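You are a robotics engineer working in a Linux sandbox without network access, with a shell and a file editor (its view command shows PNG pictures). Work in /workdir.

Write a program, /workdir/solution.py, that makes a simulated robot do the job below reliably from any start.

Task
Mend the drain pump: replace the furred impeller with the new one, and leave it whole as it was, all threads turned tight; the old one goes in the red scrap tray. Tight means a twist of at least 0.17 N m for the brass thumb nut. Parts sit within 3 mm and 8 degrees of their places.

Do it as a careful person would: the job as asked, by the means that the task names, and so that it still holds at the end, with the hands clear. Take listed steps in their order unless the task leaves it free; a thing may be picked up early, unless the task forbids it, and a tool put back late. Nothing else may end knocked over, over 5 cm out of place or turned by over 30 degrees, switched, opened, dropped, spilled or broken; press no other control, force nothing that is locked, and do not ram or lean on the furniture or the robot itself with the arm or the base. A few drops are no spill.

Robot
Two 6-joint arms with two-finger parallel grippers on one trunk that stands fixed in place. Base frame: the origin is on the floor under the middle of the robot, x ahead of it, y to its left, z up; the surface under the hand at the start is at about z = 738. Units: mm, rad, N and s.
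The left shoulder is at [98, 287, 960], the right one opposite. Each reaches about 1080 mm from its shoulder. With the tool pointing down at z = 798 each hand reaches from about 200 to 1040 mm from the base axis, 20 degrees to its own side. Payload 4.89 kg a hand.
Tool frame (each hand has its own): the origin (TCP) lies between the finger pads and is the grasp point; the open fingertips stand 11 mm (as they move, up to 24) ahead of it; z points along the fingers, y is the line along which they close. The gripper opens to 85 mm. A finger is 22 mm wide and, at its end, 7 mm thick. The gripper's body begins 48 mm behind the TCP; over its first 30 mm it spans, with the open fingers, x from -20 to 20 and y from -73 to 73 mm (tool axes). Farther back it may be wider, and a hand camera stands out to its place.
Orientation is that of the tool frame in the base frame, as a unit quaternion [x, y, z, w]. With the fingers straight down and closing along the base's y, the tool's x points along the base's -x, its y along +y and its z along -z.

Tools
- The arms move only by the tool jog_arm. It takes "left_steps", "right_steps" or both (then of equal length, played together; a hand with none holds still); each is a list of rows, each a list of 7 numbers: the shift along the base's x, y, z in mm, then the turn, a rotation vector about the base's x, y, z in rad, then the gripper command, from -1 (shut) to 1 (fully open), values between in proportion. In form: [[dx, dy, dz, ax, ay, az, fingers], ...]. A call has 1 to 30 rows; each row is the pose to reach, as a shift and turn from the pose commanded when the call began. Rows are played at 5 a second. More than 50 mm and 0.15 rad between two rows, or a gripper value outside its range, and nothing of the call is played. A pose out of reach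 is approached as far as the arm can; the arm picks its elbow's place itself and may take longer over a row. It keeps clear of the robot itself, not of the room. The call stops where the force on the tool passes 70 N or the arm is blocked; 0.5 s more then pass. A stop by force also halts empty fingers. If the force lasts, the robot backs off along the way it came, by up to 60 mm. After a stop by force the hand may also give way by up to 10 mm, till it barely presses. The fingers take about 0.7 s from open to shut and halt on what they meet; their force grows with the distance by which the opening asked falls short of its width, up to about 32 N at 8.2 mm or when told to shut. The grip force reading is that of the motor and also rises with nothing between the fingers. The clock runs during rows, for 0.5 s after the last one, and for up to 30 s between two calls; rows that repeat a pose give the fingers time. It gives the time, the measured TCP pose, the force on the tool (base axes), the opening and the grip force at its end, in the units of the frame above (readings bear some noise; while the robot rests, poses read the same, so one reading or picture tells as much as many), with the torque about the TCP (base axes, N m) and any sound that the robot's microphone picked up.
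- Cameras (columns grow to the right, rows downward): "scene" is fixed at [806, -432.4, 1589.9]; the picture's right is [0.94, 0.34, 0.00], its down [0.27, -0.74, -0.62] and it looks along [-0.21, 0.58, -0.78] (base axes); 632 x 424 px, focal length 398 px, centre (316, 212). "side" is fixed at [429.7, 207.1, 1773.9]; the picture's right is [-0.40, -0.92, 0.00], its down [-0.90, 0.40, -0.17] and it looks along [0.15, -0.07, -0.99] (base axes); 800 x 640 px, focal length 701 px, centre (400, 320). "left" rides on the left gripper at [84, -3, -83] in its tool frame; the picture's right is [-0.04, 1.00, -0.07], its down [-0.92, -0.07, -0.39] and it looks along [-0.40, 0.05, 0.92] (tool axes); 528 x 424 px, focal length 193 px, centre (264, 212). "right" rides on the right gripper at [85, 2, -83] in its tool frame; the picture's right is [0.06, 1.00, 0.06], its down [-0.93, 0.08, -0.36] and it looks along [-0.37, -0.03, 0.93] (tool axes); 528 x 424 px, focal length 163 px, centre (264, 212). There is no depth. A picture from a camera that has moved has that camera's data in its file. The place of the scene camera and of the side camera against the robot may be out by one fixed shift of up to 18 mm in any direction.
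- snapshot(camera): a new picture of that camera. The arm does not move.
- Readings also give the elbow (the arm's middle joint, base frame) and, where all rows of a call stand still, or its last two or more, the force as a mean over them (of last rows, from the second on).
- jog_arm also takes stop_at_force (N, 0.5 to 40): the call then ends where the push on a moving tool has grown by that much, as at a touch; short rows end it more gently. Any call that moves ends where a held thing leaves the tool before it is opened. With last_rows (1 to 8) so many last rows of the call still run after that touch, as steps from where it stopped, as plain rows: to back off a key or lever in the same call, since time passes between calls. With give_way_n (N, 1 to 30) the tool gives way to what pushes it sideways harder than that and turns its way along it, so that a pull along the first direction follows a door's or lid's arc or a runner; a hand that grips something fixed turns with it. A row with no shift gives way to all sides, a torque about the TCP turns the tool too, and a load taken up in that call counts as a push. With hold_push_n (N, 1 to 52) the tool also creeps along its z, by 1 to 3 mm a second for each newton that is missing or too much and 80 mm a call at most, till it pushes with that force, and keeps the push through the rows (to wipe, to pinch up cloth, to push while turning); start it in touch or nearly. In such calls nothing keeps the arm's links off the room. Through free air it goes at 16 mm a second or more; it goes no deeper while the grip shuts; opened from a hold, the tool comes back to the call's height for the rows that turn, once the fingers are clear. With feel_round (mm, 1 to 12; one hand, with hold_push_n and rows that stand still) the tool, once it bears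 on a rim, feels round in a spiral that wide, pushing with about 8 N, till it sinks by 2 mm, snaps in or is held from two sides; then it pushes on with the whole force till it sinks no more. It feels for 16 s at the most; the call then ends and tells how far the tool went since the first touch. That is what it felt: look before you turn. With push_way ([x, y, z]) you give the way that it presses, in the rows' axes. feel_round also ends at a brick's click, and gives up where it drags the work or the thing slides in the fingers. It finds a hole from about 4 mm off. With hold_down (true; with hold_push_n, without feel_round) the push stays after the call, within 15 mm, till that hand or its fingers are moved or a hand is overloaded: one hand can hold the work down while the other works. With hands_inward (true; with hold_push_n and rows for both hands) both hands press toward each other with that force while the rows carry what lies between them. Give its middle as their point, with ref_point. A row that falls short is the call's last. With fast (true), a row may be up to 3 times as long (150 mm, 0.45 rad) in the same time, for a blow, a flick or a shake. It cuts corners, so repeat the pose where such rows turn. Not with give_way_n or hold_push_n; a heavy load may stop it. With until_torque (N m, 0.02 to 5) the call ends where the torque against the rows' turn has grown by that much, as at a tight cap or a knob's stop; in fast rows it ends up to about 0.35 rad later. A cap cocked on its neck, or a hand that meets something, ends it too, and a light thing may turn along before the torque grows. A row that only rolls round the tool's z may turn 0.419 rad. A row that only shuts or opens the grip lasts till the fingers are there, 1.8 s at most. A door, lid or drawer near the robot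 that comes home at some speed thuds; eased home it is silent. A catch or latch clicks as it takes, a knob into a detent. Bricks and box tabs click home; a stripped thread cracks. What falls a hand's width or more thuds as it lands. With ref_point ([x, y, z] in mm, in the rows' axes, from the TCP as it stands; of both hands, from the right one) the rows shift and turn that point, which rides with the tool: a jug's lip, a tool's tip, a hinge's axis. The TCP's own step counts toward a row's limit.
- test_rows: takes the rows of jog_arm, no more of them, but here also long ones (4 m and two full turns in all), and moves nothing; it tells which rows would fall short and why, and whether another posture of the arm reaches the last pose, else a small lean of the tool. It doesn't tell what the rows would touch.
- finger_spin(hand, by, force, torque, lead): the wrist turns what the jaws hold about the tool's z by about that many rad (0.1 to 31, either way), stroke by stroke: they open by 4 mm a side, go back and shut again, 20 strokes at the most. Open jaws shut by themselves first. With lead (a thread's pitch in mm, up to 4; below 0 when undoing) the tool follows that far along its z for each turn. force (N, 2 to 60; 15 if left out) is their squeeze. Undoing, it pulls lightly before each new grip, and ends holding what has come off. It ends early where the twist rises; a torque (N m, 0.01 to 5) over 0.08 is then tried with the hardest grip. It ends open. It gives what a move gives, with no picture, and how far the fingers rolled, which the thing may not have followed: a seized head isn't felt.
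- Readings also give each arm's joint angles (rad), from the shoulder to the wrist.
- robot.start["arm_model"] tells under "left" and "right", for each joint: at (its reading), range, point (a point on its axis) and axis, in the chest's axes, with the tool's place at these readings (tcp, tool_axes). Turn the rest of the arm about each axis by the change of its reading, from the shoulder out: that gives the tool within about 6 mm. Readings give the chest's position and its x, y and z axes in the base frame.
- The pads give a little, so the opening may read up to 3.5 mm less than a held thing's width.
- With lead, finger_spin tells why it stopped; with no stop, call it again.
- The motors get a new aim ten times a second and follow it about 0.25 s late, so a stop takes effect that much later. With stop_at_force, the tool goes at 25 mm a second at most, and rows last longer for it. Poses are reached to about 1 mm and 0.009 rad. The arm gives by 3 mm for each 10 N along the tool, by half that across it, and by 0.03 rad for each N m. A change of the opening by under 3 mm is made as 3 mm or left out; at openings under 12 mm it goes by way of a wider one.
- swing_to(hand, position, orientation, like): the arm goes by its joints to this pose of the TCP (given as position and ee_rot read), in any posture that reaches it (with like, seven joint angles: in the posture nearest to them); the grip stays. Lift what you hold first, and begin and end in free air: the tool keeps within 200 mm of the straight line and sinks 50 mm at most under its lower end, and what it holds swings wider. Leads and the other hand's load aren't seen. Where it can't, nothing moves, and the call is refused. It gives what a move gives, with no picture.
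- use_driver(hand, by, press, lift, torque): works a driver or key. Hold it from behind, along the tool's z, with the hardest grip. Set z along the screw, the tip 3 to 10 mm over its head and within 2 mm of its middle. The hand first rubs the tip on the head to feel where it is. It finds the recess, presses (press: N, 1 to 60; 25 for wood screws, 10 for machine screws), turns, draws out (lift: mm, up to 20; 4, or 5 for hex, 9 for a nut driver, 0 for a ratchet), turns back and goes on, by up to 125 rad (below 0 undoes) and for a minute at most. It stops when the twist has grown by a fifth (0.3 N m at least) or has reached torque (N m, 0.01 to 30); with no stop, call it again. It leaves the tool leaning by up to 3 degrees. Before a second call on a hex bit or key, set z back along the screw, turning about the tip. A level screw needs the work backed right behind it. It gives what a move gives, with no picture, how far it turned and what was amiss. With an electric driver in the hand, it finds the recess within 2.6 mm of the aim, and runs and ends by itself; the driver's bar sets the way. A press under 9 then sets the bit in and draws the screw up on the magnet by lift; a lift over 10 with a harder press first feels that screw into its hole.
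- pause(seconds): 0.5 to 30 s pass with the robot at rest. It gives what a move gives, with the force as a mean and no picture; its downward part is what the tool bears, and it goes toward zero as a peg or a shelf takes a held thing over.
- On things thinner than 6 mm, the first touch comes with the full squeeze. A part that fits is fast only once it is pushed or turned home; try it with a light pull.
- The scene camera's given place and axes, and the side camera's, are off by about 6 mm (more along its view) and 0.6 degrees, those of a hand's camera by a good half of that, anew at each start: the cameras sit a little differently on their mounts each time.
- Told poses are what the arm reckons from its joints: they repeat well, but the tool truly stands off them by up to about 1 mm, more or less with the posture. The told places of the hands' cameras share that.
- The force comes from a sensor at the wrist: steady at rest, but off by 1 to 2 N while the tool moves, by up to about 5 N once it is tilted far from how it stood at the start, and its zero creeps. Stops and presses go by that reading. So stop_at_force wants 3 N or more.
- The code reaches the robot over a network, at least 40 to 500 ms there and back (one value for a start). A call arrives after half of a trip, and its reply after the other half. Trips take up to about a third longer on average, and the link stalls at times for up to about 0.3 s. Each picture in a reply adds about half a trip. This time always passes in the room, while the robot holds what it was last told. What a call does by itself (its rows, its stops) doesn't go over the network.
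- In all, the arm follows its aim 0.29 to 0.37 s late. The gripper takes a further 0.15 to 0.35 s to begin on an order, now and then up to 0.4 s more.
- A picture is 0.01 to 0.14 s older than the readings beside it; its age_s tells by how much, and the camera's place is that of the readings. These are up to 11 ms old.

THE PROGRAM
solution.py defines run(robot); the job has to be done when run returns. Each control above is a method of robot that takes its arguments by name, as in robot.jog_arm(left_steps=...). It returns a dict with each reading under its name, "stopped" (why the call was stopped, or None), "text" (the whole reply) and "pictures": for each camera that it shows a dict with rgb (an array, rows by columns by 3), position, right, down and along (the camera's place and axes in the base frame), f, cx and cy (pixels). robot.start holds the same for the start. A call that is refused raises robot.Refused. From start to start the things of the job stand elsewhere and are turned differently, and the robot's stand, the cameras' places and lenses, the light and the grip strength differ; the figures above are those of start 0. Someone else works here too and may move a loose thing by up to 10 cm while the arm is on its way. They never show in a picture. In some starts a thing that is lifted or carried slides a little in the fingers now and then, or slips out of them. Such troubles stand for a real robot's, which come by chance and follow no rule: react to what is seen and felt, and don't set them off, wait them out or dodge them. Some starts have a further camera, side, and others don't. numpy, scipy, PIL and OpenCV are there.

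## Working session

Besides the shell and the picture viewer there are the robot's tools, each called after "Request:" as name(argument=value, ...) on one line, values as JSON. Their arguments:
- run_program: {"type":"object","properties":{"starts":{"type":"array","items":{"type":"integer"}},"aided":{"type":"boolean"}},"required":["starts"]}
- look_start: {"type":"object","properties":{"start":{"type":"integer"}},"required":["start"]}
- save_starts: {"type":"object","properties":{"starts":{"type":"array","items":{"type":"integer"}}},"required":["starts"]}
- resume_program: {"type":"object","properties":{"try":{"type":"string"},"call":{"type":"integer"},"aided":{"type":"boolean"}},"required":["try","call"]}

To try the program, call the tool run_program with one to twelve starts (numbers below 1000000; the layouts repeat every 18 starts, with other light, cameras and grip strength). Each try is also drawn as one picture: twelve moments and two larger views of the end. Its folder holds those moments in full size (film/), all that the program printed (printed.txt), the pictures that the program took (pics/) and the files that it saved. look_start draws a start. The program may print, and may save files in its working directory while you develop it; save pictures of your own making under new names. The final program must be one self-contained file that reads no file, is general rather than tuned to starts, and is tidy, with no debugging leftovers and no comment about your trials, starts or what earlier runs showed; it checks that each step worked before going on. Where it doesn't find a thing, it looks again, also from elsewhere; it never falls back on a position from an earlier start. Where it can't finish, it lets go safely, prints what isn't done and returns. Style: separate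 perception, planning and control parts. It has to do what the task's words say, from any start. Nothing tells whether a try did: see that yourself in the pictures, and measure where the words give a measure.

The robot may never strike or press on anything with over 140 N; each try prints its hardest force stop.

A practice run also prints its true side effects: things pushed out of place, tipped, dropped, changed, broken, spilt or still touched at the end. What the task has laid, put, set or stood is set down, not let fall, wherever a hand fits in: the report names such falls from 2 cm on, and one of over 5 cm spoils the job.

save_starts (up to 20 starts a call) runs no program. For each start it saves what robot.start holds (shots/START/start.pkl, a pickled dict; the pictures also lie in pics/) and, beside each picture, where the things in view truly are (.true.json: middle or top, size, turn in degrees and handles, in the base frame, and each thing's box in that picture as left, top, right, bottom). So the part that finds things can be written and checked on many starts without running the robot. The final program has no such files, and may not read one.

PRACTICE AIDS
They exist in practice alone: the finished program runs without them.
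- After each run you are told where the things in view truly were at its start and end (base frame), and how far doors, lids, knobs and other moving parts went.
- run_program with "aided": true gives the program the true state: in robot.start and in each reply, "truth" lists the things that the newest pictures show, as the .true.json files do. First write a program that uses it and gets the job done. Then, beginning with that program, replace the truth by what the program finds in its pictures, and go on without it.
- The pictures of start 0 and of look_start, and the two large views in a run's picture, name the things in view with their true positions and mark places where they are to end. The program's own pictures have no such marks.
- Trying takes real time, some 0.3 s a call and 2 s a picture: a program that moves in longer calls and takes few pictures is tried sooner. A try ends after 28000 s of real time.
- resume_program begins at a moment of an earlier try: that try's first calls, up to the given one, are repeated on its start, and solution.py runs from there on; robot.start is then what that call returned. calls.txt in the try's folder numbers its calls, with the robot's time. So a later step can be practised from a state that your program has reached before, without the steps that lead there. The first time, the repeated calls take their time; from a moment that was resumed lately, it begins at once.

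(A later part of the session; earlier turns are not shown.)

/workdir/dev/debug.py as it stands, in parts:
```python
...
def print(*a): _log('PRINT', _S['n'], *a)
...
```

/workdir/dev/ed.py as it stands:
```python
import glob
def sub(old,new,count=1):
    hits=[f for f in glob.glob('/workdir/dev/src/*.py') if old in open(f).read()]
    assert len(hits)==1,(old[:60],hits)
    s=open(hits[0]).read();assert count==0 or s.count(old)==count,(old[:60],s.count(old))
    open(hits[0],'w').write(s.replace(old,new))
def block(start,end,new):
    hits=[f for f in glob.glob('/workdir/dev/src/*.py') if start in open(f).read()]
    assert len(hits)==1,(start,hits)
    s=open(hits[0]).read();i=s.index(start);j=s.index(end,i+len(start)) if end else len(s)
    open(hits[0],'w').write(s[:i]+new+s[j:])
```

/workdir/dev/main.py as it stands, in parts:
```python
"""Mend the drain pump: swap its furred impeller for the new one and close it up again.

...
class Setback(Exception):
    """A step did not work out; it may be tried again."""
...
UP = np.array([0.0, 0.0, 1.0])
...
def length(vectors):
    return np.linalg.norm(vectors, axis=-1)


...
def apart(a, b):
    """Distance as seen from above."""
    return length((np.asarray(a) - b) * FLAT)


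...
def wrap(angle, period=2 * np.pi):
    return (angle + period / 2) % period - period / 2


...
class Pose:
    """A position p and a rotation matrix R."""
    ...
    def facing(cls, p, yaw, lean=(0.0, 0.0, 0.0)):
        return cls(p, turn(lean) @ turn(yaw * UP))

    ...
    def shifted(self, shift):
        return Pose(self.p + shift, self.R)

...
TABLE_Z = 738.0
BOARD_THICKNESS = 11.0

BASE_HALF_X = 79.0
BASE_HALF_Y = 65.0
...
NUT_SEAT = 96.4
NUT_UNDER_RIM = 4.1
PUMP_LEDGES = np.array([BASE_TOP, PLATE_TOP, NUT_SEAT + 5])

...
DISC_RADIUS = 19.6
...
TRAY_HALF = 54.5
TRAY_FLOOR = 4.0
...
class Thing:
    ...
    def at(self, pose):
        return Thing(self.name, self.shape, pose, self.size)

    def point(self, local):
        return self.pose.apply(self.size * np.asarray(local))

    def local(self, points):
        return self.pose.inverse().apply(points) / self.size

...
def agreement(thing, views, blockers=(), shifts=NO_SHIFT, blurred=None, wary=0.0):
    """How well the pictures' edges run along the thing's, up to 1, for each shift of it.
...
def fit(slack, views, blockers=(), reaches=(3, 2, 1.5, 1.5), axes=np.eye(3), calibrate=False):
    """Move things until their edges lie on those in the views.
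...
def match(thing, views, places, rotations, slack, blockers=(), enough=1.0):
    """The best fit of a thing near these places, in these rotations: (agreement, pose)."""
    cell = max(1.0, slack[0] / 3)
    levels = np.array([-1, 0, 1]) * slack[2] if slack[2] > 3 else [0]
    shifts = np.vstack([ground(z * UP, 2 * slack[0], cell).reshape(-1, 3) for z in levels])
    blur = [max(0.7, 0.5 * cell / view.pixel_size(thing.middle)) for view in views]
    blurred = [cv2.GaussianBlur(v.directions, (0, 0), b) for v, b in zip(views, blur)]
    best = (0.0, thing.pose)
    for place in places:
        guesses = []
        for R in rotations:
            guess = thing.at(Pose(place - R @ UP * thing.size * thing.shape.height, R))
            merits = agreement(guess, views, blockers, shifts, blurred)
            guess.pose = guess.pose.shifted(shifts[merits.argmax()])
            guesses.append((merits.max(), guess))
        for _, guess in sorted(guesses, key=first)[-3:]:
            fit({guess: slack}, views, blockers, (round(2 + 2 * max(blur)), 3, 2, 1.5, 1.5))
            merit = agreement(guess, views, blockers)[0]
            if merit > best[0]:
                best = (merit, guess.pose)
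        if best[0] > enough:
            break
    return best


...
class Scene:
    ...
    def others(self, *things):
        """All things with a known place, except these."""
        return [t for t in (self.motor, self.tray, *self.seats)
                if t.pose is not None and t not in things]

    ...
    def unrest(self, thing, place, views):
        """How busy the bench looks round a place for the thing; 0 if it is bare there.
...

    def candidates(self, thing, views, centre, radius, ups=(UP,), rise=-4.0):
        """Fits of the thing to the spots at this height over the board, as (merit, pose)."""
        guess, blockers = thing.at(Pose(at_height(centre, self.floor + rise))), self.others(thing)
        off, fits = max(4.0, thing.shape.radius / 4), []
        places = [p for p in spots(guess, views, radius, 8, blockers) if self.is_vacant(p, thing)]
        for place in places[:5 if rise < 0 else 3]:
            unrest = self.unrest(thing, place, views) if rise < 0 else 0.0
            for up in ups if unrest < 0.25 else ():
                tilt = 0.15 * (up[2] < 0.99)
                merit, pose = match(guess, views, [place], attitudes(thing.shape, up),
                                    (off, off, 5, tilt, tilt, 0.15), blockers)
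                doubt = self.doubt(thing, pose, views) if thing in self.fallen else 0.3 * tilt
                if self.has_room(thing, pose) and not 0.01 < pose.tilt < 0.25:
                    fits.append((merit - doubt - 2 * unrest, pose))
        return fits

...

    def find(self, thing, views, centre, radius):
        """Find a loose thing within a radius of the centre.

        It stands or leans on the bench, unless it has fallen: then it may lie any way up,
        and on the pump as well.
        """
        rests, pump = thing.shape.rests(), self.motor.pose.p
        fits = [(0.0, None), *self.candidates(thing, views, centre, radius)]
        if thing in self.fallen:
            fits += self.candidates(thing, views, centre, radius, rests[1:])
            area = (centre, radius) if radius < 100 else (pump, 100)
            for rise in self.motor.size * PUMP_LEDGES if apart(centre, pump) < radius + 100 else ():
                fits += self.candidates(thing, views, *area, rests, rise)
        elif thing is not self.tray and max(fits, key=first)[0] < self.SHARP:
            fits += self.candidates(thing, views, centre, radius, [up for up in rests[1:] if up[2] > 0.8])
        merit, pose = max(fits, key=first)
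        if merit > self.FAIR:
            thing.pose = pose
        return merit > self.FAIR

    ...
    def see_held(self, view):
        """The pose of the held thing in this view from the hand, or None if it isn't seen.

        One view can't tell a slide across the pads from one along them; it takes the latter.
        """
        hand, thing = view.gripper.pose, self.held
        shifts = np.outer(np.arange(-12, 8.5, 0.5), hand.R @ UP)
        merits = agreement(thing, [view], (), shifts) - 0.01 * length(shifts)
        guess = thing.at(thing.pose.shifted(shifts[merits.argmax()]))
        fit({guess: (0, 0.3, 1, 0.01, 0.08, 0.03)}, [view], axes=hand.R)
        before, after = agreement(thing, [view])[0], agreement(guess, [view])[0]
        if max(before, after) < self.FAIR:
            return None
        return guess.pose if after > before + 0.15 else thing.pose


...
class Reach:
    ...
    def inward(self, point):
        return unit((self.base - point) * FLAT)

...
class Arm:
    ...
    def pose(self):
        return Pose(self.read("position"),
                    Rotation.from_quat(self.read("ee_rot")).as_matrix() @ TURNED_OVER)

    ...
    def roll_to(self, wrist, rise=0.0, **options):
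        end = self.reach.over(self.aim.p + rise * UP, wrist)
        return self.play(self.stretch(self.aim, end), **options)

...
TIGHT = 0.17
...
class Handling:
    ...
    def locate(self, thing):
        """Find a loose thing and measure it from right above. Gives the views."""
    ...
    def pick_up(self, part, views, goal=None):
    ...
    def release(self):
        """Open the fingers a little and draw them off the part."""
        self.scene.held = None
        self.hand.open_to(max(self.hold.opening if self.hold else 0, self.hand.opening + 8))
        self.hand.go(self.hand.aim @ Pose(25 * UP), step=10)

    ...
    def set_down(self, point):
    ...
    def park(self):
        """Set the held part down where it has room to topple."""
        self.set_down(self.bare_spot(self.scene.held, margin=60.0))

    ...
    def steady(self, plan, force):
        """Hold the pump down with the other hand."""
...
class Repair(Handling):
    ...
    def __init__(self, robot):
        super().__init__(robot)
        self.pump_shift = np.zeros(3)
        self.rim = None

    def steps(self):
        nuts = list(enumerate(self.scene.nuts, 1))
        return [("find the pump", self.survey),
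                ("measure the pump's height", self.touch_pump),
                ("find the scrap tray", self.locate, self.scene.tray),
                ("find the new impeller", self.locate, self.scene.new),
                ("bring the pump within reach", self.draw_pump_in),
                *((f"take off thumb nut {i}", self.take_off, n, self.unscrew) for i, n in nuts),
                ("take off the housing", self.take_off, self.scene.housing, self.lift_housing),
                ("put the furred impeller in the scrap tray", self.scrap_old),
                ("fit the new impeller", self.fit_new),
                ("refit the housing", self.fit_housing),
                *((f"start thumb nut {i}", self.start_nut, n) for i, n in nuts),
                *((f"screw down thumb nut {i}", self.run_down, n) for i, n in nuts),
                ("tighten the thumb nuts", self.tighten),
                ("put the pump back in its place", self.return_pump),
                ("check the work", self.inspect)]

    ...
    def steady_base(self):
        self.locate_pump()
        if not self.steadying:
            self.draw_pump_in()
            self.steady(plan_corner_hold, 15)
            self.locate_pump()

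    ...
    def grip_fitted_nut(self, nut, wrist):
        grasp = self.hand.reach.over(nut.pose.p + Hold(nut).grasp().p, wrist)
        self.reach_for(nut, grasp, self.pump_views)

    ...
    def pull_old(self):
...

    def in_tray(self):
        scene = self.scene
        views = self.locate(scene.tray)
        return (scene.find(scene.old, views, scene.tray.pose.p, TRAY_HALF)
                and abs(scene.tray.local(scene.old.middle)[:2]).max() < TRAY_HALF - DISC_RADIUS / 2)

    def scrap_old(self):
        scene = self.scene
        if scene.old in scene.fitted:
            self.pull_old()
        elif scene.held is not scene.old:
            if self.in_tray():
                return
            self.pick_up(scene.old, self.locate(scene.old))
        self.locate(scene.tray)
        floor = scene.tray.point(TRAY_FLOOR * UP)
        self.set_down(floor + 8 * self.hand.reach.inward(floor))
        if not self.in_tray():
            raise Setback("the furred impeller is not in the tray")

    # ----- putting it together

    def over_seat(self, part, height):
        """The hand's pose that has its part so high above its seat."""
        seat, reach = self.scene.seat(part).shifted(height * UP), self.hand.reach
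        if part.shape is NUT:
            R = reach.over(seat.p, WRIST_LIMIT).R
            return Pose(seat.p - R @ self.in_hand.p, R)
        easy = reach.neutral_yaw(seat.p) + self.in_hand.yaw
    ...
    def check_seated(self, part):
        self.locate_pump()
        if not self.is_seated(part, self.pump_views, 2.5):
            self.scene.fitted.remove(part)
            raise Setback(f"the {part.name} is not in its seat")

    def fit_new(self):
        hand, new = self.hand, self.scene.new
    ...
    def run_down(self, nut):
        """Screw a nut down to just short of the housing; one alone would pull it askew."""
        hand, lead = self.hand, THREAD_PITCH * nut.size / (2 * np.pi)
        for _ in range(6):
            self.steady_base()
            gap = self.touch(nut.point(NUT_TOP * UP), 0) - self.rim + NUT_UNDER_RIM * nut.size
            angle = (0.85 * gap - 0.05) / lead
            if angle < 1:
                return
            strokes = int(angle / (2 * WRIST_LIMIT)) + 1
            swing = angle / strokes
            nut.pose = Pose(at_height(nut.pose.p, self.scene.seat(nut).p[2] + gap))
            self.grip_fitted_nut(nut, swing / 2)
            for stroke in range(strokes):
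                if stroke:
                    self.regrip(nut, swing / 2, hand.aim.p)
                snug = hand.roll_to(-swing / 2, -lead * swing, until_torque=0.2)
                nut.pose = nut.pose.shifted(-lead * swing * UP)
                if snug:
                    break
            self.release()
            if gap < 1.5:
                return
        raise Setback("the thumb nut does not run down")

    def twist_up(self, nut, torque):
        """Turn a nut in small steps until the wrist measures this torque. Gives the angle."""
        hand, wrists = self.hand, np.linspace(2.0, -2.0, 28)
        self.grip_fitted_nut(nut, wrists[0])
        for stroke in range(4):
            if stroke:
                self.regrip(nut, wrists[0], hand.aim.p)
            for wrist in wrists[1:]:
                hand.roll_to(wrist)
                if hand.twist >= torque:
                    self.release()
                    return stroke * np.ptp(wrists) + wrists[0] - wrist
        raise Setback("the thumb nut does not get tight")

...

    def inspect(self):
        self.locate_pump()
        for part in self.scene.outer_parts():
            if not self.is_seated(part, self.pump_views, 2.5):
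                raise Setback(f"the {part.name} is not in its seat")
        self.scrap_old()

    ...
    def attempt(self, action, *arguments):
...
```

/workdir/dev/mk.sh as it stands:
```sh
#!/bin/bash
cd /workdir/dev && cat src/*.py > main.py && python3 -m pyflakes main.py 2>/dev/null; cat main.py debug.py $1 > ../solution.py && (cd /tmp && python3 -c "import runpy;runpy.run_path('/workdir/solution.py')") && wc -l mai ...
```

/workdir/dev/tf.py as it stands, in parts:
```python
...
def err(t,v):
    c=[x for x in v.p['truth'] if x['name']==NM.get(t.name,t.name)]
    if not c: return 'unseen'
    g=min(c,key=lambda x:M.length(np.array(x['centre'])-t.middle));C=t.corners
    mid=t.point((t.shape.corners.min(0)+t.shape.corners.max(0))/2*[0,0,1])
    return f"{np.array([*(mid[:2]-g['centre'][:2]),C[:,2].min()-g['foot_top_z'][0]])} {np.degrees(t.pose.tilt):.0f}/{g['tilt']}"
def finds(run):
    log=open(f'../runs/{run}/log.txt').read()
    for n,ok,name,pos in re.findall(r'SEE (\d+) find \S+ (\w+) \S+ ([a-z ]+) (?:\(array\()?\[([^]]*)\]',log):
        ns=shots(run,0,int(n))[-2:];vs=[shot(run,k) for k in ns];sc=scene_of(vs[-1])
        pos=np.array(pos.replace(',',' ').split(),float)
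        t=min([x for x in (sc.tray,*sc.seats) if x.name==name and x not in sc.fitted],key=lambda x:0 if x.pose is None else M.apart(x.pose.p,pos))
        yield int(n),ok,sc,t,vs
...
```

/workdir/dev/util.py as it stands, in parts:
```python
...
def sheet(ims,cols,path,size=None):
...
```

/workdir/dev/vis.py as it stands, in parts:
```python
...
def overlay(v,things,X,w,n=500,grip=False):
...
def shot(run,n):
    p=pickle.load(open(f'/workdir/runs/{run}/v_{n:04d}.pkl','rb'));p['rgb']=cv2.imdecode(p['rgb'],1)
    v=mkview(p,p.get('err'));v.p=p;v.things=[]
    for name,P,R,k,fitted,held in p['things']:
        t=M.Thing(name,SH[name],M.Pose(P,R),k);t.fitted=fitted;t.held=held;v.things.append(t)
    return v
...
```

```bash
cd /workdir/dev; cat th.py | head -30; cat > t4.py <<'E'
from tf import *
v=shot('022_start5',456);h=[t for t in v.things if t.held][0];hand=v.gripper.pose
for a in (-.12,-.06,0,.03,.06,.12):
    g=h.at(h.pose@M.Pose.facing(0*M.UP,a));b=M.agreement(g,[v])[0]
    M.fit({g:(0,.3,1,.01,.08,.03)},[v],axes=hand.R)
    print(a,'%.2f %.2f'%(b,M.agreement(g,[v])[0]),g.pose.p-h.pose.p,'%.3f %.3f'%(g.pose.yaw-h.pose.yaw,g.pose.tilt))
sheet([overlay(v,[h],h.middle,70,500)],1,'a.png')
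E
python3 t4.py
```

```text
import re,sys
for run in sys.argv[1:]:
    print('==',run);step=None;out=[];tot=0;w=None
    def flush():
        if out: print(step,f'total {tot:.1f}',' '.join(out))
    for l in open(f'/workdir/runs/{run}/log.txt'):
        if l.startswith('STEP'):
            flush(); out=[];tot=0; step=l.split()[-1]
        m=re.search(r'^\s+(\d+) t\d+ l (\d+) \[(.*?)\].*-> \[(.*?)\] w(\S+) F \[(.*?)\] T (\S+) o (\S+)',l)
        if m:
            row=[float(x) for x in m[3].split()]
            if step in('remove_nut','fit_nut') and row[6]==-1 and abs(row[5])>5 and abs(row[0])<1:
                tot+=float(m[5])-w; out.append(f'{round(100*float(m[7]))}'+('!' if 'stopped' in l else ''))
            w=float(m[5])
-0.12 0.26 0.28 [ 0.2 -0.3 -0.5] -0.108 0.009
-0.06 0.36 0.36 [ 0.1 -0.3 -0.5] -0.063 0.009
0 0.45 0.45 [ 0.3 -0.3 -0.4] -0.004 0.012
0.03 0.56 0.75 [ 0.2 -0.4 -0.3] 0.062 0.011
0.06 0.74 0.75 [ 0.2 -0.4 -0.3] 0.063 0.011
0.12 0.47 0.75 [ 0.2 -0.3 -0.3] 0.065 0.011
```

```bash
cd /workdir/dev; cp -r src src_022; cat > e1.py <<'E'
from ed import *
sub("BOARD_THICKNESS = 11.0\n","BOARD_THICKNESS = 11.0\nON_BENCH = -4.0\n")
sub("ups=(UP,), rise=-4.0):","ups=(UP,), rise=ON_BENCH):")
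sub("places[:5 if rise < 0 else 3]","places[:5 if rise == ON_BENCH else 3]")
sub("self.unrest(thing, place, views) if rise < 0 else 0.0","self.unrest(thing, place, views) if rise == ON_BENCH else 0.0")
block("    def find(self, thing","        merit, pose = max(fits, key=first)",'''    def find(self, thing, views, centre, radius, rise=ON_BENCH):
        """Find a loose thing within a radius of the centre, about so high over the board.

        It stands or leans there, unless it has fallen: then it may lie any way up, and on
        the pump as well.
        """
        rests, pump = thing.shape.rests(), self.motor.pose.p
        fits = [(0.0, None), *self.candidates(thing, views, centre, radius, rests[:1], rise)]
        if thing in self.fallen:
            fits += self.candidates(thing, views, centre, radius, rests[1:], rise)
            area = (centre, radius) if radius < 100 else (pump, 100)
            for ledge in PUMP_LEDGES if apart(centre, pump) < radius + 100 else ():
                fits += self.candidates(thing, views, *area, rests, self.motor.size * ledge)
        elif thing is not self.tray and max(fits, key=first)[0] < self.SHARP:
            leaning = [up for up in rests[1:] if up[2] > 0.8]
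            fits += self.candidates(thing, views, centre, radius, leaning, rise)
''')
sub("def candidates(self, thing, views, centre, radius, ups=(UP,), rise=ON_BENCH)","def candidates(self, thing, views, centre, radius, ups, rise=ON_BENCH)")
block("        merits = agreement(thing, [view], (), shifts) - 0.01","        fit({guess: (0, 0.3",'''        guesses = []
        for twist in np.linspace(-0.15, 0.15, 7):
            turned = thing.pose @ Pose.facing(0 * UP, twist)
            merits = agreement(thing.at(turned), [view], (), shifts) - 0.01 * length(shifts)
            guesses.append((merits.max() - 0.5 * abs(twist), turned.shifted(shifts[merits.argmax()])))
        guess = thing.at(max(guesses, key=first)[1])
''')
sub("NUT_UNDER_RIM = 4.1\n","NUT_UNDER_RIM = 4.1\n")
sub('''                ("put the furred impeller in the scrap tray", self.scrap_old),
''','''                ("take off the furred impeller", self.remove_old),
''')
sub('''                ("check the work", self.inspect)]''','''                ("check the pump", self.inspect),
                ("leave the furred impeller in the scrap tray", self.scrap_old)]''')
sub('''                raise Setback(f"the {part.name} is not in its seat")
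        self.scrap_old()
''','''                raise Setback(f"the {part.name} is not in its seat")
''')
block("    def in_tray(self):","    # ----- putting it together",'''    def in_tray(self):
        scene, old, tray = self.scene, self.scene.old, self.scene.tray
        views = self.locate(tray)
        bottom = tray.point(TRAY_FLOOR * UP)
        return (scene.find(old, views, bottom, TRAY_HALF, bottom[2] - scene.floor)
                and abs(tray.local(old.middle)[:2]).max() < TRAY_HALF - DISC_RADIUS / 2)

    def scrap_old(self):
        scene = self.scene
        if scene.held is not scene.old:
            if self.in_tray():
                return
            self.pick_up(scene.old, self.locate(scene.old))
        self.locate(scene.tray)
        bottom = scene.tray.point(TRAY_FLOOR * UP)
        self.set_down(bottom + 8 * self.hand.reach.inward(bottom))
        if not self.in_tray():
            raise Setback("the furred impeller is not in the tray")

    def remove_old(self):
        """Pull it off and scrap it. If scrapping fails, the last step comes back to that."""
        if self.scene.old in self.scene.fitted:
            self.pull_old()
        if not self.attempt(self.scrap_old) and self.scene.held:
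            self.park()

''')
sub("self.steady(plan_corner_hold, 15)","self.steady(plan_corner_hold, 25)")
sub('''            angle = (0.85 * gap - 0.05) / lead
            if angle < 1:
''','''            angle = min(0.85 * gap, gap - 0.38) / lead
            if angle < 0.4:
''')
block("    def twist_up(self, nut, torque):","    def inspect(self):",'''    def twist_up(self, nut):
        """Turn a nut on a little, stopping once the wrist measures twice the twist asked for.

        The fingers take it as they last left it. Gives the angle that they turned.
        """
        hand, angle = self.hand, 0.0
        wrist = wrap(self.last_wrist.get(nut, 2.0) - 0.6, np.pi) + 0.6
        self.grip_fitted_nut(nut, wrist)
        while hand.twist < 2 * TIGHT and angle < 0.85:
            angle += 0.15 if angle > 0.08 and abs(hand.twist) < TIGHT / 2 else 0.05
            hand.roll_to(wrist - angle)
        self.last_wrist[nut] = wrist - angle
        self.release()
        return angle

    def tighten(self):
        """Tighten the nuts in turn, round after round, until none of them yields any more."""
        for _ in range(16):
            self.steady_base()
            if max([self.twist_up(nut) for nut in self.scene.nuts]) < 0.27:
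                return
        raise Setback("the thumb nuts don't get tight")

''')
sub('''        self.rim = None
''','''        self.rim = None
        self.last_wrist = {}
''')
E
python3 e1.py; ./mk.sh; cat > t3.py <<'E'
from tf import *
import glob,os
for d in sorted(glob.glob('../runs/022*'))+sorted(glob.glob('../runs/019*')):
  run=os.path.basename(d)
  F=[f for f in finds(run) if f[3].name=='furred impeller']
  for n,ok,sc,t,vs in F[:1]+F[-1:]:
    if M.apart(vs[-1].gripper.pose.p,sc.tray.pose.p)>50: continue
    sc.find(sc.tray,vs,sc.tray.pose.p,160);b=sc.tray.point(M.TRAY_FLOOR*M.UP)
    r=sc.find(t,vs,b,M.TRAY_HALF,b[2]-sc.floor)
    print(run[9:],n,r,'%.2f'%M.agreement(t,vs,sc.others(t))[0],err(t,vs[-1]),end=' | ')
E
python3 t3.py; cat resume.py; cat x3.py
```

```text
1976 main.py
11 279 True 0.72 [ 0.1  0.  -1.5] 0/0 | 11 749 True 0.71 [-0.5 -0.8 -0.7] 0/0 | 12 275 True 0.72 [ 0.8 -0.1  0. ] 0/0 | 13 290 True 0.66 [ 0.   0.6 -4.9] 0/0 | 13 828 True 0.72 [ 0.7  0.8 -2.6] 0/0 | 14 275 True 0.71 [-0.7  0.1 -1.1] 0/0 | 16 274 True 0.71 [-0.7 -0.8 -0.5] 0/0 | 16 280 True 0.70 [-0.5 -0.8  0.2] 0/0 | 3 280 True 0.66 [-0.5  0.   0.9] 0/0 | 3 733 True 0.70 [ 0.  -0.   1.2] 0/0 | 4 295 True 0.71 [-0.6 -1.1 -1.4] 0/0 | 5 299 True 0.70 [-0.1 -0.3 -1.6] 0/0 | 5 919 True 0.70 [-0.1 -0.4 -0.5] 0/0 | 7 272 True 0.70 [ 0.9  0.4 -0.9] 0/0 | 7 747 True 0.73 [ 0.3  0.5 -1.5] 0/0 | 10 283 True 0.65 [ 0.1  0.  -1. ] 0/0 | 10 770 True 0.67 [ 0.8  0.4 -1.1] 0/0 | 16 278 True 0.68 [-0.  -0.2 -0.4] 0/0 | 16 278 True 0.68 [-0.  -0.2 -0.4] 0/0 | 5 361 True 0.66 [-0.4  0.1 -1.5] 0/0 | 5 361 True 0.66 [-0.4  0.1 -1.5] 0/0 | 8 291 True 0.59 [ 1.  -0.9 -2.6] 0/0 | 8 849 True 0.58 [ 1.  -0.7 -1.8] 0/0 | 

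def restore(robot, run, n, fitted=None, steadying=False):
    import glob
    s0 = pickle.load(open('/workdir/shots/0/start.pkl', 'rb'))
    robot.start.setdefault('arm_model', s0['arm_model'])
    _S['job'] = job = Repair(_Robot(robot)); _S['n'] = n
    fs = [f for f in sorted(glob.glob(f'/workdir/runs/{run}/v_*.pkl')) if int(f[-8:-4]) > n]
    p = next(q for q in (pickle.load(open(f, 'rb')) for f in fs) if 'err' in q)
    sc = job.scene; job.hand.camera_error[:] = p['err']; sc.fitted = []
    pool = [sc.motor, sc.tray, *sc.seats]
    for name, P, R, k, fit_, held in p['things']:
        t = next(x for x in pool if x.name == name); pool.remove(t)
        t.pose, t.size = Pose(P, R), k
        if fit_: sc.fitted.append(t)
    sc.resize(sc.motor.size)
    for a in (job.hand, job.helper): a.ask_opening(a.opening)
    job.steadying = bool(job.helper.pose.tilt > 0.3)
    return job
def guarded(f):
    def run(robot):
        import builtins
        try: f(robot)
        except Exception: _log('PRINT CRASH', traceback.format_exc()); builtins.print(traceback.format_exc())
        builtins.print(''.join(l[6:200].rstrip() + '\n' for l in open('log.txt') if l.startswith('PRINT'))[-2500:])
    return run
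def probe(job, nut):
    hand = job.hand
    top = nut.point(NUT_TOP * UP) + fingertip_reach(0) * UP
    job.travel(hand.reach.over(top + 9 * UP), opening=0)
    hand.feel(-14 * UP, step=0.7, force=5); z = hand.pose.p[2]
    hand.go(hand.aim.shifted(20 * UP))
    return round(float(z - fingertip_reach(0) - NUT_TOP * nut.size), 2)
def probe_ear(job, i):
    hand, h = job.hand, job.scene.housing
    top = h.point(HOUSING_TOP * UP) + fingertip_reach(0) * UP
    job.travel(hand.reach.over(top + 9 * UP), opening=19 * h.size)
    hand.feel(-14 * UP, step=0.7, force=5); z = hand.pose.p[2]
    hand.go(hand.aim.shifted(20 * UP))
    return round(z - fingertip_reach(0), 2)
def curve(job, nut, by, step, limit):
    hand = job.hand; out = []
    job.reach_for(nut, hand.reach.over(nut.pose.p + Hold(nut).grasp(0).p, 2.8), job.pump_views)
    for w in np.arange(2.8 - step, 2.79 - by, -step):
        hand.roll_to(w); out.append(round(100 * hand.twist))
        if hand.twist > limit: break
    job.release()
    return out
def truths():
    return [(x['name'][-7:], x['foot_top_z'][0], x['tilt']) for x in _S['truth'] if 'nut' in x['name'] or 'housing' in x['name']]
def drop(job, part, where, lean=(0, 0, 0), height=0):
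    sc, hand = job.scene, job.hand
    _log('DROP', _S['n'], part.name, where, lean)
    if not job.attempt(job.fetch, part): return
    p = at_height(sc.motor.pose.p + where, job.cruise_height() + height)
    job.travel(Pose.facing(p, hand.reach.neutral_yaw(p) + (1.2 if lean[0] < 0 else 0) * -1, lean))
    hand.open_to(60); hand.rest(); hand.open_to(0)
    try: job.check_hold()
    except Setback: job.recover()
    n = _S['n']; ok = job.attempt(job.put_aside, part)
    print(part.name, 'aside', ok, _S['n'] - n, _true(part))
@guarded
def run(robot):
    job = restore(robot, '019_start9', 329); sc = job.scene
    for part, where, lean in [(sc.new, (-140, -60, 0), (-1.0, 0, 0)), (sc.nuts[1], (20, -15, 0), (0, 0, 0)), (sc.new, (25, 15, 0), (0, 0, 0)), (sc.housing, (-60, 330, 0), (-0.9, 0, 0)),
                              (sc.housing, (-25, 60, 0), (0, 0, 0)), (sc.nuts[0], (-60, 20, 0), (0, 0, 0))]:
        drop(job, part, where, lean)
```

Request:
run_program(starts=[16,180,181,182,188,190,195,202,204,210,212,229], aided=true)

```text
start 16: the program ran to its end; ended at 1755 s after 982 calls; force stops 0; side effects: none; picture: runs/023_start16/film.png
truly, at the start (base frame, mm): pump motor middle [820.0, 144.0, 805.0], turned -49.0 degrees; pump housing middle [820.0, 144.0, 843.0], turned -49.0 degrees; new impeller middle [642.0, 137.0, 762.0], turned 105.0 degrees; brass thumb nut middle [855.0, 175.0, 856.0], turned 103.0 degrees; brass thumb nut middle [775.0, 159.0, 856.0], turned -27.0 degrees; brass thumb nut middle [829.0, 98.0, 857.0], turned 171.0 degrees; furred impeller middle [820.0, 144.0, 831.0], turned -49.0 degrees; drain scrap top [697.0, -166.0, 754.0], turned -18.0 degrees; red scrap tray middle [697.0, -166.0, 763.0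], turned -18.0 degrees; yellow t-shirt middle [519.0, -527.0, 770.0], its own corners (two of the hem, then the upper outer ends) [[440.0, -514.0, 740.0], [513.0, -522.0, 739.0], [545.0, -634.0, 739.0], [482.0, -440.0, 739.0]], the middle of its top edge [595.0, -567.0, 743.0], 21% lying open; drain pump work board middle [795.0, 113.0, 744.0], turned -102.0 degrees
truly, at the end (base frame, mm): pump motor middle [820.0, 139.0, 805.0], turned -54.0 degrees; pump housing middle [820.0, 139.0, 843.0], turned -53.0 degrees; new impeller middle [820.0, 139.0, 831.0], turned 126.0 degrees; brass thumb nut middle [858.0, 167.0, 856.0], turned 93.0 degrees; brass thumb nut middle [777.0, 158.0, 856.0], turned -54.0 degrees; brass thumb nut middle [825.0, 93.0, 856.0], turned 170.0 degrees; furred impeller middle [693.0, -161.0, 766.0], turned 61.0 degrees; drain scrap top [698.0, -165.0, 754.0], turned -18.0 degrees; yellow t-shirt middle [519.0, -527.0, 770.0], its own corners (two of the hem, then the upper outer ends) [[440.0, -514.0, 740.0], [513.0, -522.0, 739.0], [545.0, -634.0, 739.0], [482.0, -440.0, 739.0]], the middle of its top edge [595.0, -567.0, 743.0], 21% lying open; folded blue t-shirt middle [399.0, -793.0, 769.0], turned -101.0 degrees; folded white t-shirt middle [410.0, -792.0, 748.0], turned -104.0 degrees
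402 setback: the thumb nut is no longer where it was seen
982 done: new impeller fitted, pump closed and tight, old impeller in the tray

start 180: the program ran to its end; ended at 1741 s after 978 calls; force stops 0; side effects: none; picture: runs/023_start180/film.png
truly, at the start (base frame, mm): pump motor middle [647.0, 312.0, 803.0], turned -79.0 degrees; pump housing middle [647.0, 312.0, 841.0], turned -79.0 degrees; new impeller middle [577.0, 187.0, 761.0], turned -138.0 degrees; brass thumb nut middle [692.0, 321.0, 854.0], turned -141.0 degrees; brass thumb nut middle [616.0, 347.0, 854.0], turned -79.0 degrees; brass thumb nut middle [632.0, 268.0, 855.0], turned -176.0 degrees; furred impeller middle [647.0, 312.0, 830.0], turned -79.0 degrees; drain scrap top [674.0, -147.0, 753.0], turned -146.0 degrees; red scrap tray middle [674.0, -147.0, 762.0], turned -146.0 degrees; drain pump work board middle [702.0, 185.0, 743.0], turned -89.0 degrees
truly, at the end (base frame, mm): pump motor middle [650.0, 314.0, 803.0], turned -80.0 degrees; pump housing middle [650.0, 313.0, 841.0], turned -80.0 degrees; new impeller middle [650.0, 314.0, 830.0], turned -169.0 degrees; brass thumb nut middle [696.0, 322.0, 854.0], turned 72.0 degrees; brass thumb nut middle [620.0, 349.0, 854.0], turned 164.0 degrees; brass thumb nut middle [634.0, 270.0, 854.0], turned 91.0 degrees; furred impeller middle [667.0, -141.0, 765.0], turned 46.0 degrees; drain scrap top [675.0, -145.0, 753.0], turned -146.0 degrees; yellow t-shirt middle [573.0, -445.0, 769.0], its own corners (two of the hem, then the upper outer ends) [[494.0, -448.0, 739.0], [566.0, -441.0, 739.0], [621.0, -544.0, 739.0], [519.0, -367.0, 739.0]], the middle of its top edge [656.0, -468.0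, 742.0], 21% lying open; folded blue t-shirt middle [511.0, -730.0, 769.0], turned -89.0 degrees; folded white t-shirt middle [521.0, -726.0, 747.0], turned -92.0 degrees
978 done: new impeller fitted, pump closed and tight, old impeller in the tray

start 181: the program ran to its end; ended at 1459 s after 828 calls; force stops 0; side effects: none; picture: runs/023_start181/film.png
truly, at the start (base frame, mm): pump motor middle [661.0, 319.0, 815.0], turned -111.0 degrees; pump housing middle [661.0, 319.0, 856.0], turned -111.0 degrees; new impeller middle [598.0, 87.0, 771.0], turned 31.0 degrees; brass thumb nut middle [706.0, 302.0, 869.0], turned -111.0 degrees; brass thumb nut middle [653.0, 368.0, 870.0], turned 4.0 degrees; brass thumb nut middle [622.0, 289.0, 870.0], turned 24.0 degrees; furred impeller middle [661.0, 319.0, 844.0], turned -111.0 degrees; drain scrap top [623.0, -55.0, 762.0], turned 178.0 degrees; red scrap tray middle [623.0, -55.0, 771.0], turned 178.0 degrees; yellow t-shirt middle [583.0, -356.0, 778.0], its own corners (two of the hem, then the upper outer ends) [[505.0, -369.0, 748.0], [576.0, -353.0, 748.0], [643.0, -448.0, 748.0], [520.0, -286.0, 748.0]], the middle of its top edge [669.0, -368.0, 752.0], 21% lying open; drain pump work board middle [636.0, 272.0, 752.0], turned -84.0 degrees
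truly, at the end (base frame, mm): pump motor middle [663.0, 319.0, 815.0], turned -112.0 degrees; pump housing middle [663.0, 318.0, 855.0], turned -112.0 degrees; new impeller middle [663.0, 319.0, 844.0], turned 67.0 degrees; brass thumb nut middle [708.0, 301.0, 869.0], turned 1.0 degrees; brass thumb nut middle [656.0, 368.0, 869.0], turned 126.0 degrees; brass thumb nut middle [624.0, 289.0, 869.0], turned 131.0 degrees; furred impeller middle [616.0, -48.0, 775.0], turned 43.0 degrees; drain scrap top [624.0, -54.0, 762.0], turned 178.0 degrees; folded blue t-shirt middle [558.0, -647.0, 778.0], turned -82.0 degrees; folded white t-shirt middle [568.0, -641.0, 757.0], turned -85.0 degrees; yellow t-shirt middle [583.0, -356.0, 778.0], its own corners (two of the hem, then the upper outer ends) [[505.0, -369.0, 748.0], [576.0, -353.0, 748.0], [643.0, -448.0, 748.0], [520.0, -286.0, 748.0]], the middle of its top edge [669.0, -368.0, 752.0], 21% lying open
828 done: new impeller fitted, pump closed and tight, old impeller in the tray

start 182: the program ran to its end; ended at 1970 s after 1043 calls; force stops 0; side effects: none; picture: runs/023_start182/film.png
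truly, at the start (base frame, mm): pump motor middle [702.0, -46.0, 815.0], turned -67.0 degrees; pump housing middle [702.0, -46.0, 853.0], turned -67.0 degrees; new impeller middle [598.0, -68.0, 772.0], turned -26.0 degrees; brass thumb nut middle [746.0, -27.0, 867.0], turned -131.0 degrees; brass thumb nut middle [664.0, -18.0, 867.0], turned -37.0 degrees; brass thumb nut middle [697.0, -93.0, 868.0], turned -31.0 degrees; furred impeller middle [702.0, -46.0, 842.0], turned -67.0 degrees; drain scrap top [618.0, -312.0, 764.0], turned 158.0 degrees; red scrap tray middle [618.0, -312.0, 773.0], turned 158.0 degrees; drain pump work board middle [702.0, 7.0, 754.0], turned -97.0 degrees; yellow t-shirt middle [480.0, -651.0, 780.0], its own corners (two of the hem, then the upper outer ends) [[401.0, -644.0, 750.0], [474.0, -647.0, 750.0], [514.0, -756.0, 749.0], [438.0, -567.0, 749.0]], the middle of its top edge [560.0, -686.0, 753.0], 21% lying open
truly, at the end (base frame, mm): pump motor middle [709.0, -49.0, 815.0], turned -70.0 degrees; pump housing middle [710.0, -49.0, 853.0], turned -70.0 degrees; new impeller middle [709.0, -49.0, 842.0], turned -71.0 degrees; brass thumb nut middle [754.0, -33.0, 866.0], turned -103.0 degrees; brass thumb nut middle [673.0, -18.0, 866.0], turned 11.0 degrees; brass thumb nut middle [701.0, -95.0, 866.0], turned 58.0 degrees; furred impeller middle [616.0, -311.0, 776.0], turned 60.0 degrees; drain scrap top [620.0, -313.0, 764.0], turned 158.0 degrees; yellow t-shirt middle [480.0, -651.0, 780.0], its own corners (two of the hem, then the upper outer ends) [[401.0, -644.0, 750.0], [474.0, -647.0, 750.0], [514.0, -756.0, 749.0], [438.0, -567.0, 749.0]], the middle of its top edge [560.0, -686.0, 753.0], 21% lying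 open; red scrap tray middle [620.0, -313.0, 773.0], turned 158.0 degrees
269 setback: the fingers slid off the furred impeller
300 setback: the furred impeller does not come off
1043 done: new impeller fitted, pump closed and tight, old impeller in the tray

start 188: the program ran to its end; ended at 1286 s after 770 calls; force stops 0; side effects: none; picture: runs/023_start188/film.png
truly, at the start (base frame, mm): pump motor middle [751.0, 113.0, 803.0], turned -104.0 degrees; pump housing middle [751.0, 113.0, 842.0], turned -104.0 degrees; new impeller middle [751.0, -26.0, 759.0], turned -17.0 degrees; brass thumb nut middle [798.0, 101.0, 857.0], turned -111.0 degrees; brass thumb nut middle [738.0, 159.0, 857.0], turned -65.0 degrees; brass thumb nut middle [717.0, 78.0, 856.0], turned 180.0 degrees; furred impeller middle [751.0, 113.0, 831.0], turned -104.0 degrees; drain scrap top [795.0, -160.0, 751.0], turned -3.0 degrees; drain pump work board middle [760.0, 159.0, 741.0], turned -76.0 degrees; red scrap tray middle [795.0, -160.0, 760.0], turned -3.0 degrees
truly, at the end (base frame, mm): pump motor middle [753.0, 114.0, 803.0], turned -104.0 degrees; pump housing middle [754.0, 114.0, 842.0], turned -104.0 degrees; new impeller middle [753.0, 114.0, 831.0], turned -14.0 degrees; brass thumb nut middle [800.0, 103.0, 856.0], turned 145.0 degrees; brass thumb nut middle [740.0, 161.0, 856.0], turned 81.0 degrees; brass thumb nut middle [720.0, 80.0, 856.0], turned 11.0 degrees; furred impeller middle [789.0, -150.0, 763.0], turned 43.0 degrees; drain scrap top [796.0, -159.0, 751.0], turned -3.0 degrees
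770 done: new impeller fitted, pump closed and tight, old impeller in the tray

start 190: the program ran to its end; ended at 2320 s after 1108 calls; force stops 0; side effects: none; picture: runs/023_start190/film.png
truly, at the start (base frame, mm): pump motor middle [650.0, 99.0, 812.0], turned -65.0 degrees; pump housing middle [650.0, 99.0, 849.0], turned -65.0 degrees; new impeller middle [600.0, -109.0, 770.0], turned -60.0 degrees; brass thumb nut middle [692.0, 119.0, 862.0], turned -65.0 degrees; brass thumb nut middle [612.0, 126.0, 862.0], turned 47.0 degrees; brass thumb nut middle [646.0, 53.0, 862.0], turned -65.0 degrees; furred impeller middle [650.0, 99.0, 838.0], turned -65.0 degrees; drain scrap top [593.0, -233.0, 761.0], turned 45.0 degrees; red scrap tray middle [593.0, -233.0, 770.0], turned 45.0 degrees; drain pump work board middle [644.0, 85.0, 751.0], turned -89.0 degrees; drain pump leaflet middle [913.0, 89.0, 878.0], turned -89.0 degrees
truly, at the end (base frame, mm): pump motor middle [650.0, 101.0, 812.0], turned -64.0 degrees; pump housing middle [651.0, 102.0, 849.0], turned -65.0 degrees; new impeller middle [650.0, 101.0, 838.0], turned 26.0 degrees; brass thumb nut middle [692.0, 121.0, 862.0], turned 62.0 degrees; brass thumb nut middle [612.0, 127.0, 862.0], turned 76.0 degrees; brass thumb nut middle [647.0, 55.0, 862.0], turned 151.0 degrees; furred impeller middle [589.0, -229.0, 774.0], turned 67.0 degrees; drain scrap top [594.0, -233.0, 761.0], turned 45.0 degrees; yellow t-shirt middle [522.0, -578.0, 777.0], its own corners (two of the hem, then the upper outer ends) [[443.0, -583.0, 747.0], [515.0, -574.0, 747.0], [573.0, -675.0, 747.0], [466.0, -502.0, 747.0]], the middle of its top edge [606.0, -599.0, 750.0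], 21% lying open; folded blue t-shirt middle [468.0, -864.0, 777.0], turned -88.0 degrees
151 setback: the thumb nut slipped out of the fingers
409 setback: the housing slipped out of the fingers
604 setback: the thumb nut does not go on
628 setback: the thumb nut is no longer where it was seen
669 setback: the fingers missed the thumb nut
1108 done: new impeller fitted, pump closed and tight, old impeller in the tray

start 195: the program ran to its end; ended at 1326 s after 803 calls; force stops 0; side effects: none; picture: runs/023_start195/film.png
truly, at the start (base frame, mm): pump motor middle [657.0, 285.0, 816.0], turned -62.0 degrees; pump housing middle [657.0, 285.0, 854.0], turned -62.0 degrees; new impeller middle [658.0, 28.0, 773.0], turned 80.0 degrees; brass thumb nut middle [698.0, 307.0, 868.0], turned 9.0 degrees; brass thumb nut middle [617.0, 310.0, 867.0], turned 50.0 degrees; brass thumb nut middle [655.0, 238.0, 867.0], turned 43.0 degrees; furred impeller middle [657.0, 285.0, 843.0], turned -62.0 degrees; drain scrap top [767.0, -81.0, 765.0], turned -113.0 degrees; red scrap tray middle [767.0, -81.0, 774.0], turned -113.0 degrees
truly, at the end (base frame, mm): pump motor middle [658.0, 286.0, 816.0], turned -63.0 degrees; pump housing middle [658.0, 286.0, 854.0], turned -63.0 degrees; new impeller middle [658.0, 286.0, 843.0], turned 116.0 degrees; brass thumb nut middle [700.0, 308.0, 867.0], turned 64.0 degrees; brass thumb nut middle [619.0, 312.0, 867.0], turned 28.0 degrees; brass thumb nut middle [656.0, 239.0, 867.0], turned -40.0 degrees; furred impeller middle [759.0, -76.0, 777.0], turned 78.0 degrees; drain scrap top [768.0, -80.0, 765.0], turned -113.0 degrees; yellow t-shirt middle [673.0, -522.0, 781.0], its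 own corners (two of the hem, then the upper outer ends) [[594.0, -535.0, 751.0], [665.0, -519.0, 751.0], [732.0, -615.0, 750.0], [610.0, -452.0, 750.0]], the middle of its top edge [758.0, -536.0, 754.0], 21% lying open
803 done: new impeller fitted, pump closed and tight, old impeller in the tray

start 202: the program ran to its end; ended at 1623 s after 835 calls; force stops 0; side effects: none; picture: runs/023_start202/film.png
truly, at the start (base frame, mm): pump motor middle [748.0, -5.0, 801.0], turned -97.0 degrees; pump housing middle [748.0, -5.0, 841.0], turned -97.0 degrees; new impeller middle [571.0, 44.0, 752.0], turned -136.0 degrees; brass thumb nut middle [797.0, -11.0, 855.0], turned -97.0 degrees; brass thumb nut middle [728.0, 40.0, 855.0], turned -97.0 degrees; brass thumb nut middle [718.0, -45.0, 855.0], turned -97.0 degrees; furred impeller middle [748.0, -5.0, 829.0], turned -97.0 degrees; drain scrap top [680.0, -172.0, 747.0], turned -40.0 degrees; red scrap tray middle [680.0, -172.0, 756.0], turned -40.0 degrees; drain pump work board middle [734.0, 25.0, 737.0], turned -94.0 degrees
truly, at the end (base frame, mm): pump motor middle [755.0, -11.0, 801.0], turned -102.0 degrees; pump housing middle [755.0, -12.0, 841.0], turned -102.0 degrees; new impeller middle [755.0, -11.0, 829.0], turned 167.0 degrees; brass thumb nut middle [804.0, -22.0, 855.0], turned -170.0 degrees; brass thumb nut middle [740.0, 36.0, 855.0], turned 166.0 degrees; brass thumb nut middle [722.0, -48.0, 855.0], turned -153.0 degrees; furred impeller middle [672.0, -167.0, 760.0], turned 47.0 degrees; drain scrap top [681.0, -172.0, 747.0], turned -40.0 degrees; yellow t-shirt middle [551.0, -623.0, 763.0], its own corners (two of the hem, then the upper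 outer ends) [[472.0, -622.0, 732.0], [545.0, -619.0, 732.0], [593.0, -725.0, 732.0], [503.0, -542.0, 732.0]], the middle of its top edge [633.0, -652.0, 736.0], 21% lying open
835 done: new impeller fitted, pump closed and tight, old impeller in the tray

start 204: the program ran to its end; ended at 1928 s after 1043 calls; force stops 0; side effects: none; picture: runs/023_start204/film.png
truly, at the start (base frame, mm): pump motor middle [879.0, 87.0, 808.0], turned -118.0 degrees; pump housing middle [879.0, 87.0, 848.0], turned -118.0 degrees; new impeller middle [712.0, 62.0, 763.0], turned 28.0 degrees; brass thumb nut middle [923.0, 64.0, 863.0], turned -52.0 degrees; brass thumb nut middle [877.0, 137.0, 864.0], turned 143.0 degrees; brass thumb nut middle [837.0, 61.0, 863.0], turned -153.0 degrees; furred impeller middle [879.0, 87.0, 837.0], turned -118.0 degrees; drain scrap top [844.0, -174.0, 754.0], turned -19.0 degrees; red scrap tray middle [844.0, -174.0, 763.0], turned -19.0 degrees
truly, at the end (base frame, mm): pump motor middle [879.0, 94.0, 808.0], turned -120.0 degrees; pump housing middle [879.0, 94.0, 848.0], turned -120.0 degrees; new impeller middle [879.0, 94.0, 837.0], turned 61.0 degrees; brass thumb nut middle [922.0, 69.0, 862.0], turned 81.0 degrees; brass thumb nut middle [879.0, 143.0, 862.0], turned 93.0 degrees; brass thumb nut middle [836.0, 69.0, 862.0], turned 1.0 degrees; furred impeller middle [840.0, -170.0, 767.0], turned 36.0 degrees; drain scrap top [845.0, -173.0, 754.0], turned -19.0 degrees
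414 setback: the thumb nut slipped out of the fingers
1043 done: new impeller fitted, pump closed and tight, old impeller in the tray

start 210: the program ran to its end; ended at 1227 s after 702 calls; force stops 0; side effects: none; picture: runs/023_start210/film.png
truly, at the start (base frame, mm): pump motor middle [740.0, 179.0, 804.0], turned -114.0 degrees; pump housing middle [740.0, 179.0, 843.0], turned -114.0 degrees; new impeller middle [666.0, -108.0, 760.0], turned 69.0 degrees; brass thumb nut middle [784.0, 159.0, 856.0], turned -114.0 degrees; brass thumb nut middle [735.0, 228.0, 856.0], turned -114.0 degrees; brass thumb nut middle [701.0, 151.0, 857.0], turned 97.0 degrees; furred impeller middle [740.0, 179.0, 831.0], turned -114.0 degrees; drain scrap top [664.0, -223.0, 751.0], turned 70.0 degrees; red scrap tray middle [664.0, -223.0, 760.0], turned 70.0 degrees
truly, at the end (base frame, mm): pump motor middle [741.0, 181.0, 804.0], turned -114.0 degrees; pump housing middle [742.0, 181.0, 843.0], turned -114.0 degrees; new impeller middle [741.0, 181.0, 831.0], turned 66.0 degrees; brass thumb nut middle [786.0, 162.0, 856.0], turned 65.0 degrees; brass thumb nut middle [736.0, 230.0, 856.0], turned 161.0 degrees; brass thumb nut middle [702.0, 153.0, 856.0], turned 22.0 degrees; furred impeller middle [660.0, -215.0, 764.0], turned 42.0 degrees; drain scrap top [665.0, -222.0, 751.0], turned 70.0 degrees; yellow t-shirt middle [553.0, -533.0, 767.0], its own corners (two of the hem, then the upper outer ends) [[473.0, -531.0, 737.0], [546.0, -529.0, 737.0], [593.0, -636.0, 737.0], [505.0, -452.0, 737.0]], the middle of its top edge [634.0, -563.0, 740.0], 21% lying open; folded blue t-shirt middle [469.0, -813.0, 767.0], turned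 -94.0 degrees; folded white t-shirt middle [479.0, -810.0, 745.0], turned -97.0 degrees
702 done: new impeller fitted, pump closed and tight, old impeller in the tray

start 212: the program ran to its end; ended at 1759 s after 885 calls; force stops 0; side effects: none; picture: runs/023_start212/film.png
truly, at the start (base frame, mm): pump motor middle [751.0, 77.0, 806.0], turned -101.0 degrees; pump housing middle [752.0, 77.0, 846.0], turned -101.0 degrees; new impeller middle [643.0, 81.0, 762.0], turned 85.0 degrees; brass thumb nut middle [799.0, 68.0, 860.0], turned 96.0 degrees; brass thumb nut middle [735.0, 123.0, 860.0], turned 90.0 degrees; brass thumb nut middle [720.0, 40.0, 860.0], turned -45.0 degrees; furred impeller middle [751.0, 77.0, 834.0], turned -101.0 degrees; drain scrap top [748.0, -141.0, 753.0], turned 108.0 degrees; red scrap tray middle [748.0, -141.0, 762.0], turned 108.0 degrees
truly, at the end (base frame, mm): pump motor middle [753.0, 78.0, 806.0], turned -100.0 degrees; pump housing middle [753.0, 78.0, 846.0], turned -99.0 degrees; new impeller middle [753.0, 78.0, 834.0], turned 80.0 degrees; brass thumb nut middle [800.0, 70.0, 859.0], turned -164.0 degrees; brass thumb nut middle [736.0, 124.0, 859.0], turned 92.0 degrees; brass thumb nut middle [721.0, 41.0, 859.0], turned 149.0 degrees; furred impeller middle [741.0, -135.0, 766.0], turned 44.0 degrees; drain scrap top [749.0, -141.0, 753.0], turned 108.0 degrees; yellow t-shirt middle [540.0, -521.0, 770.0], its own corners (two of the hem, then the upper outer ends) [[462.0, -508.0, 740.0], [534.0, -516.0, 740.0], [566.0, -628.0, 739.0], [504.0, -434.0, 739.0]], the middle of its top edge [617.0, -562.0, 743.0], 21% lying open; folded blue t-shirt middle [420.0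, -787.0, 769.0], turned -102.0 degrees; folded white t-shirt middle [430.0, -785.0, 748.0], turned -104.0 degrees
885 done: new impeller fitted, pump closed and tight, old impeller in the tray

start 229: the program ran to its end; ended at 1692 s after 893 calls; force stops 0; side effects: none; picture: runs/023_start229/film.png
truly, at the start (base frame, mm): pump motor middle [689.0, 284.0, 818.0], turned -66.0 degrees; pump housing middle [689.0, 284.0, 858.0], turned -66.0 degrees; new impeller middle [556.0, 237.0, 773.0], turned -161.0 degrees; brass thumb nut middle [735.0, 305.0, 872.0], turned -66.0 degrees; brass thumb nut middle [649.0, 314.0, 872.0], turned -66.0 degrees; brass thumb nut middle [684.0, 235.0, 873.0], turned 170.0 degrees; furred impeller middle [689.0, 284.0, 847.0], turned -66.0 degrees; drain scrap top [723.0, -96.0, 764.0], turned -138.0 degrees; red scrap tray middle [723.0, -96.0, 773.0], turned -138.0 degrees
truly, at the end (base frame, mm): pump motor middle [691.0, 286.0, 818.0], turned -66.0 degrees; pump housing middle [692.0, 287.0, 858.0], turned -66.0 degrees; new impeller middle [691.0, 286.0, 847.0], turned -156.0 degrees; brass thumb nut middle [737.0, 307.0, 872.0], turned 116.0 degrees; brass thumb nut middle [651.0, 315.0, 872.0], turned 134.0 degrees; brass thumb nut middle [686.0, 237.0, 872.0], turned 176.0 degrees; furred impeller middle [716.0, -91.0, 777.0], turned 76.0 degrees; drain scrap top [724.0, -95.0, 764.0], turned -138.0 degrees; folded blue t-shirt middle [696.0, -642.0, 779.0], turned -78.0 degrees; folded white t-shirt middle [705.0, -636.0, 758.0], turned -80.0 degrees
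429 setback: the thumb nut is no longer where it was seen
893 done: new impeller fitted, pump closed and tight, old impeller in the tray
```

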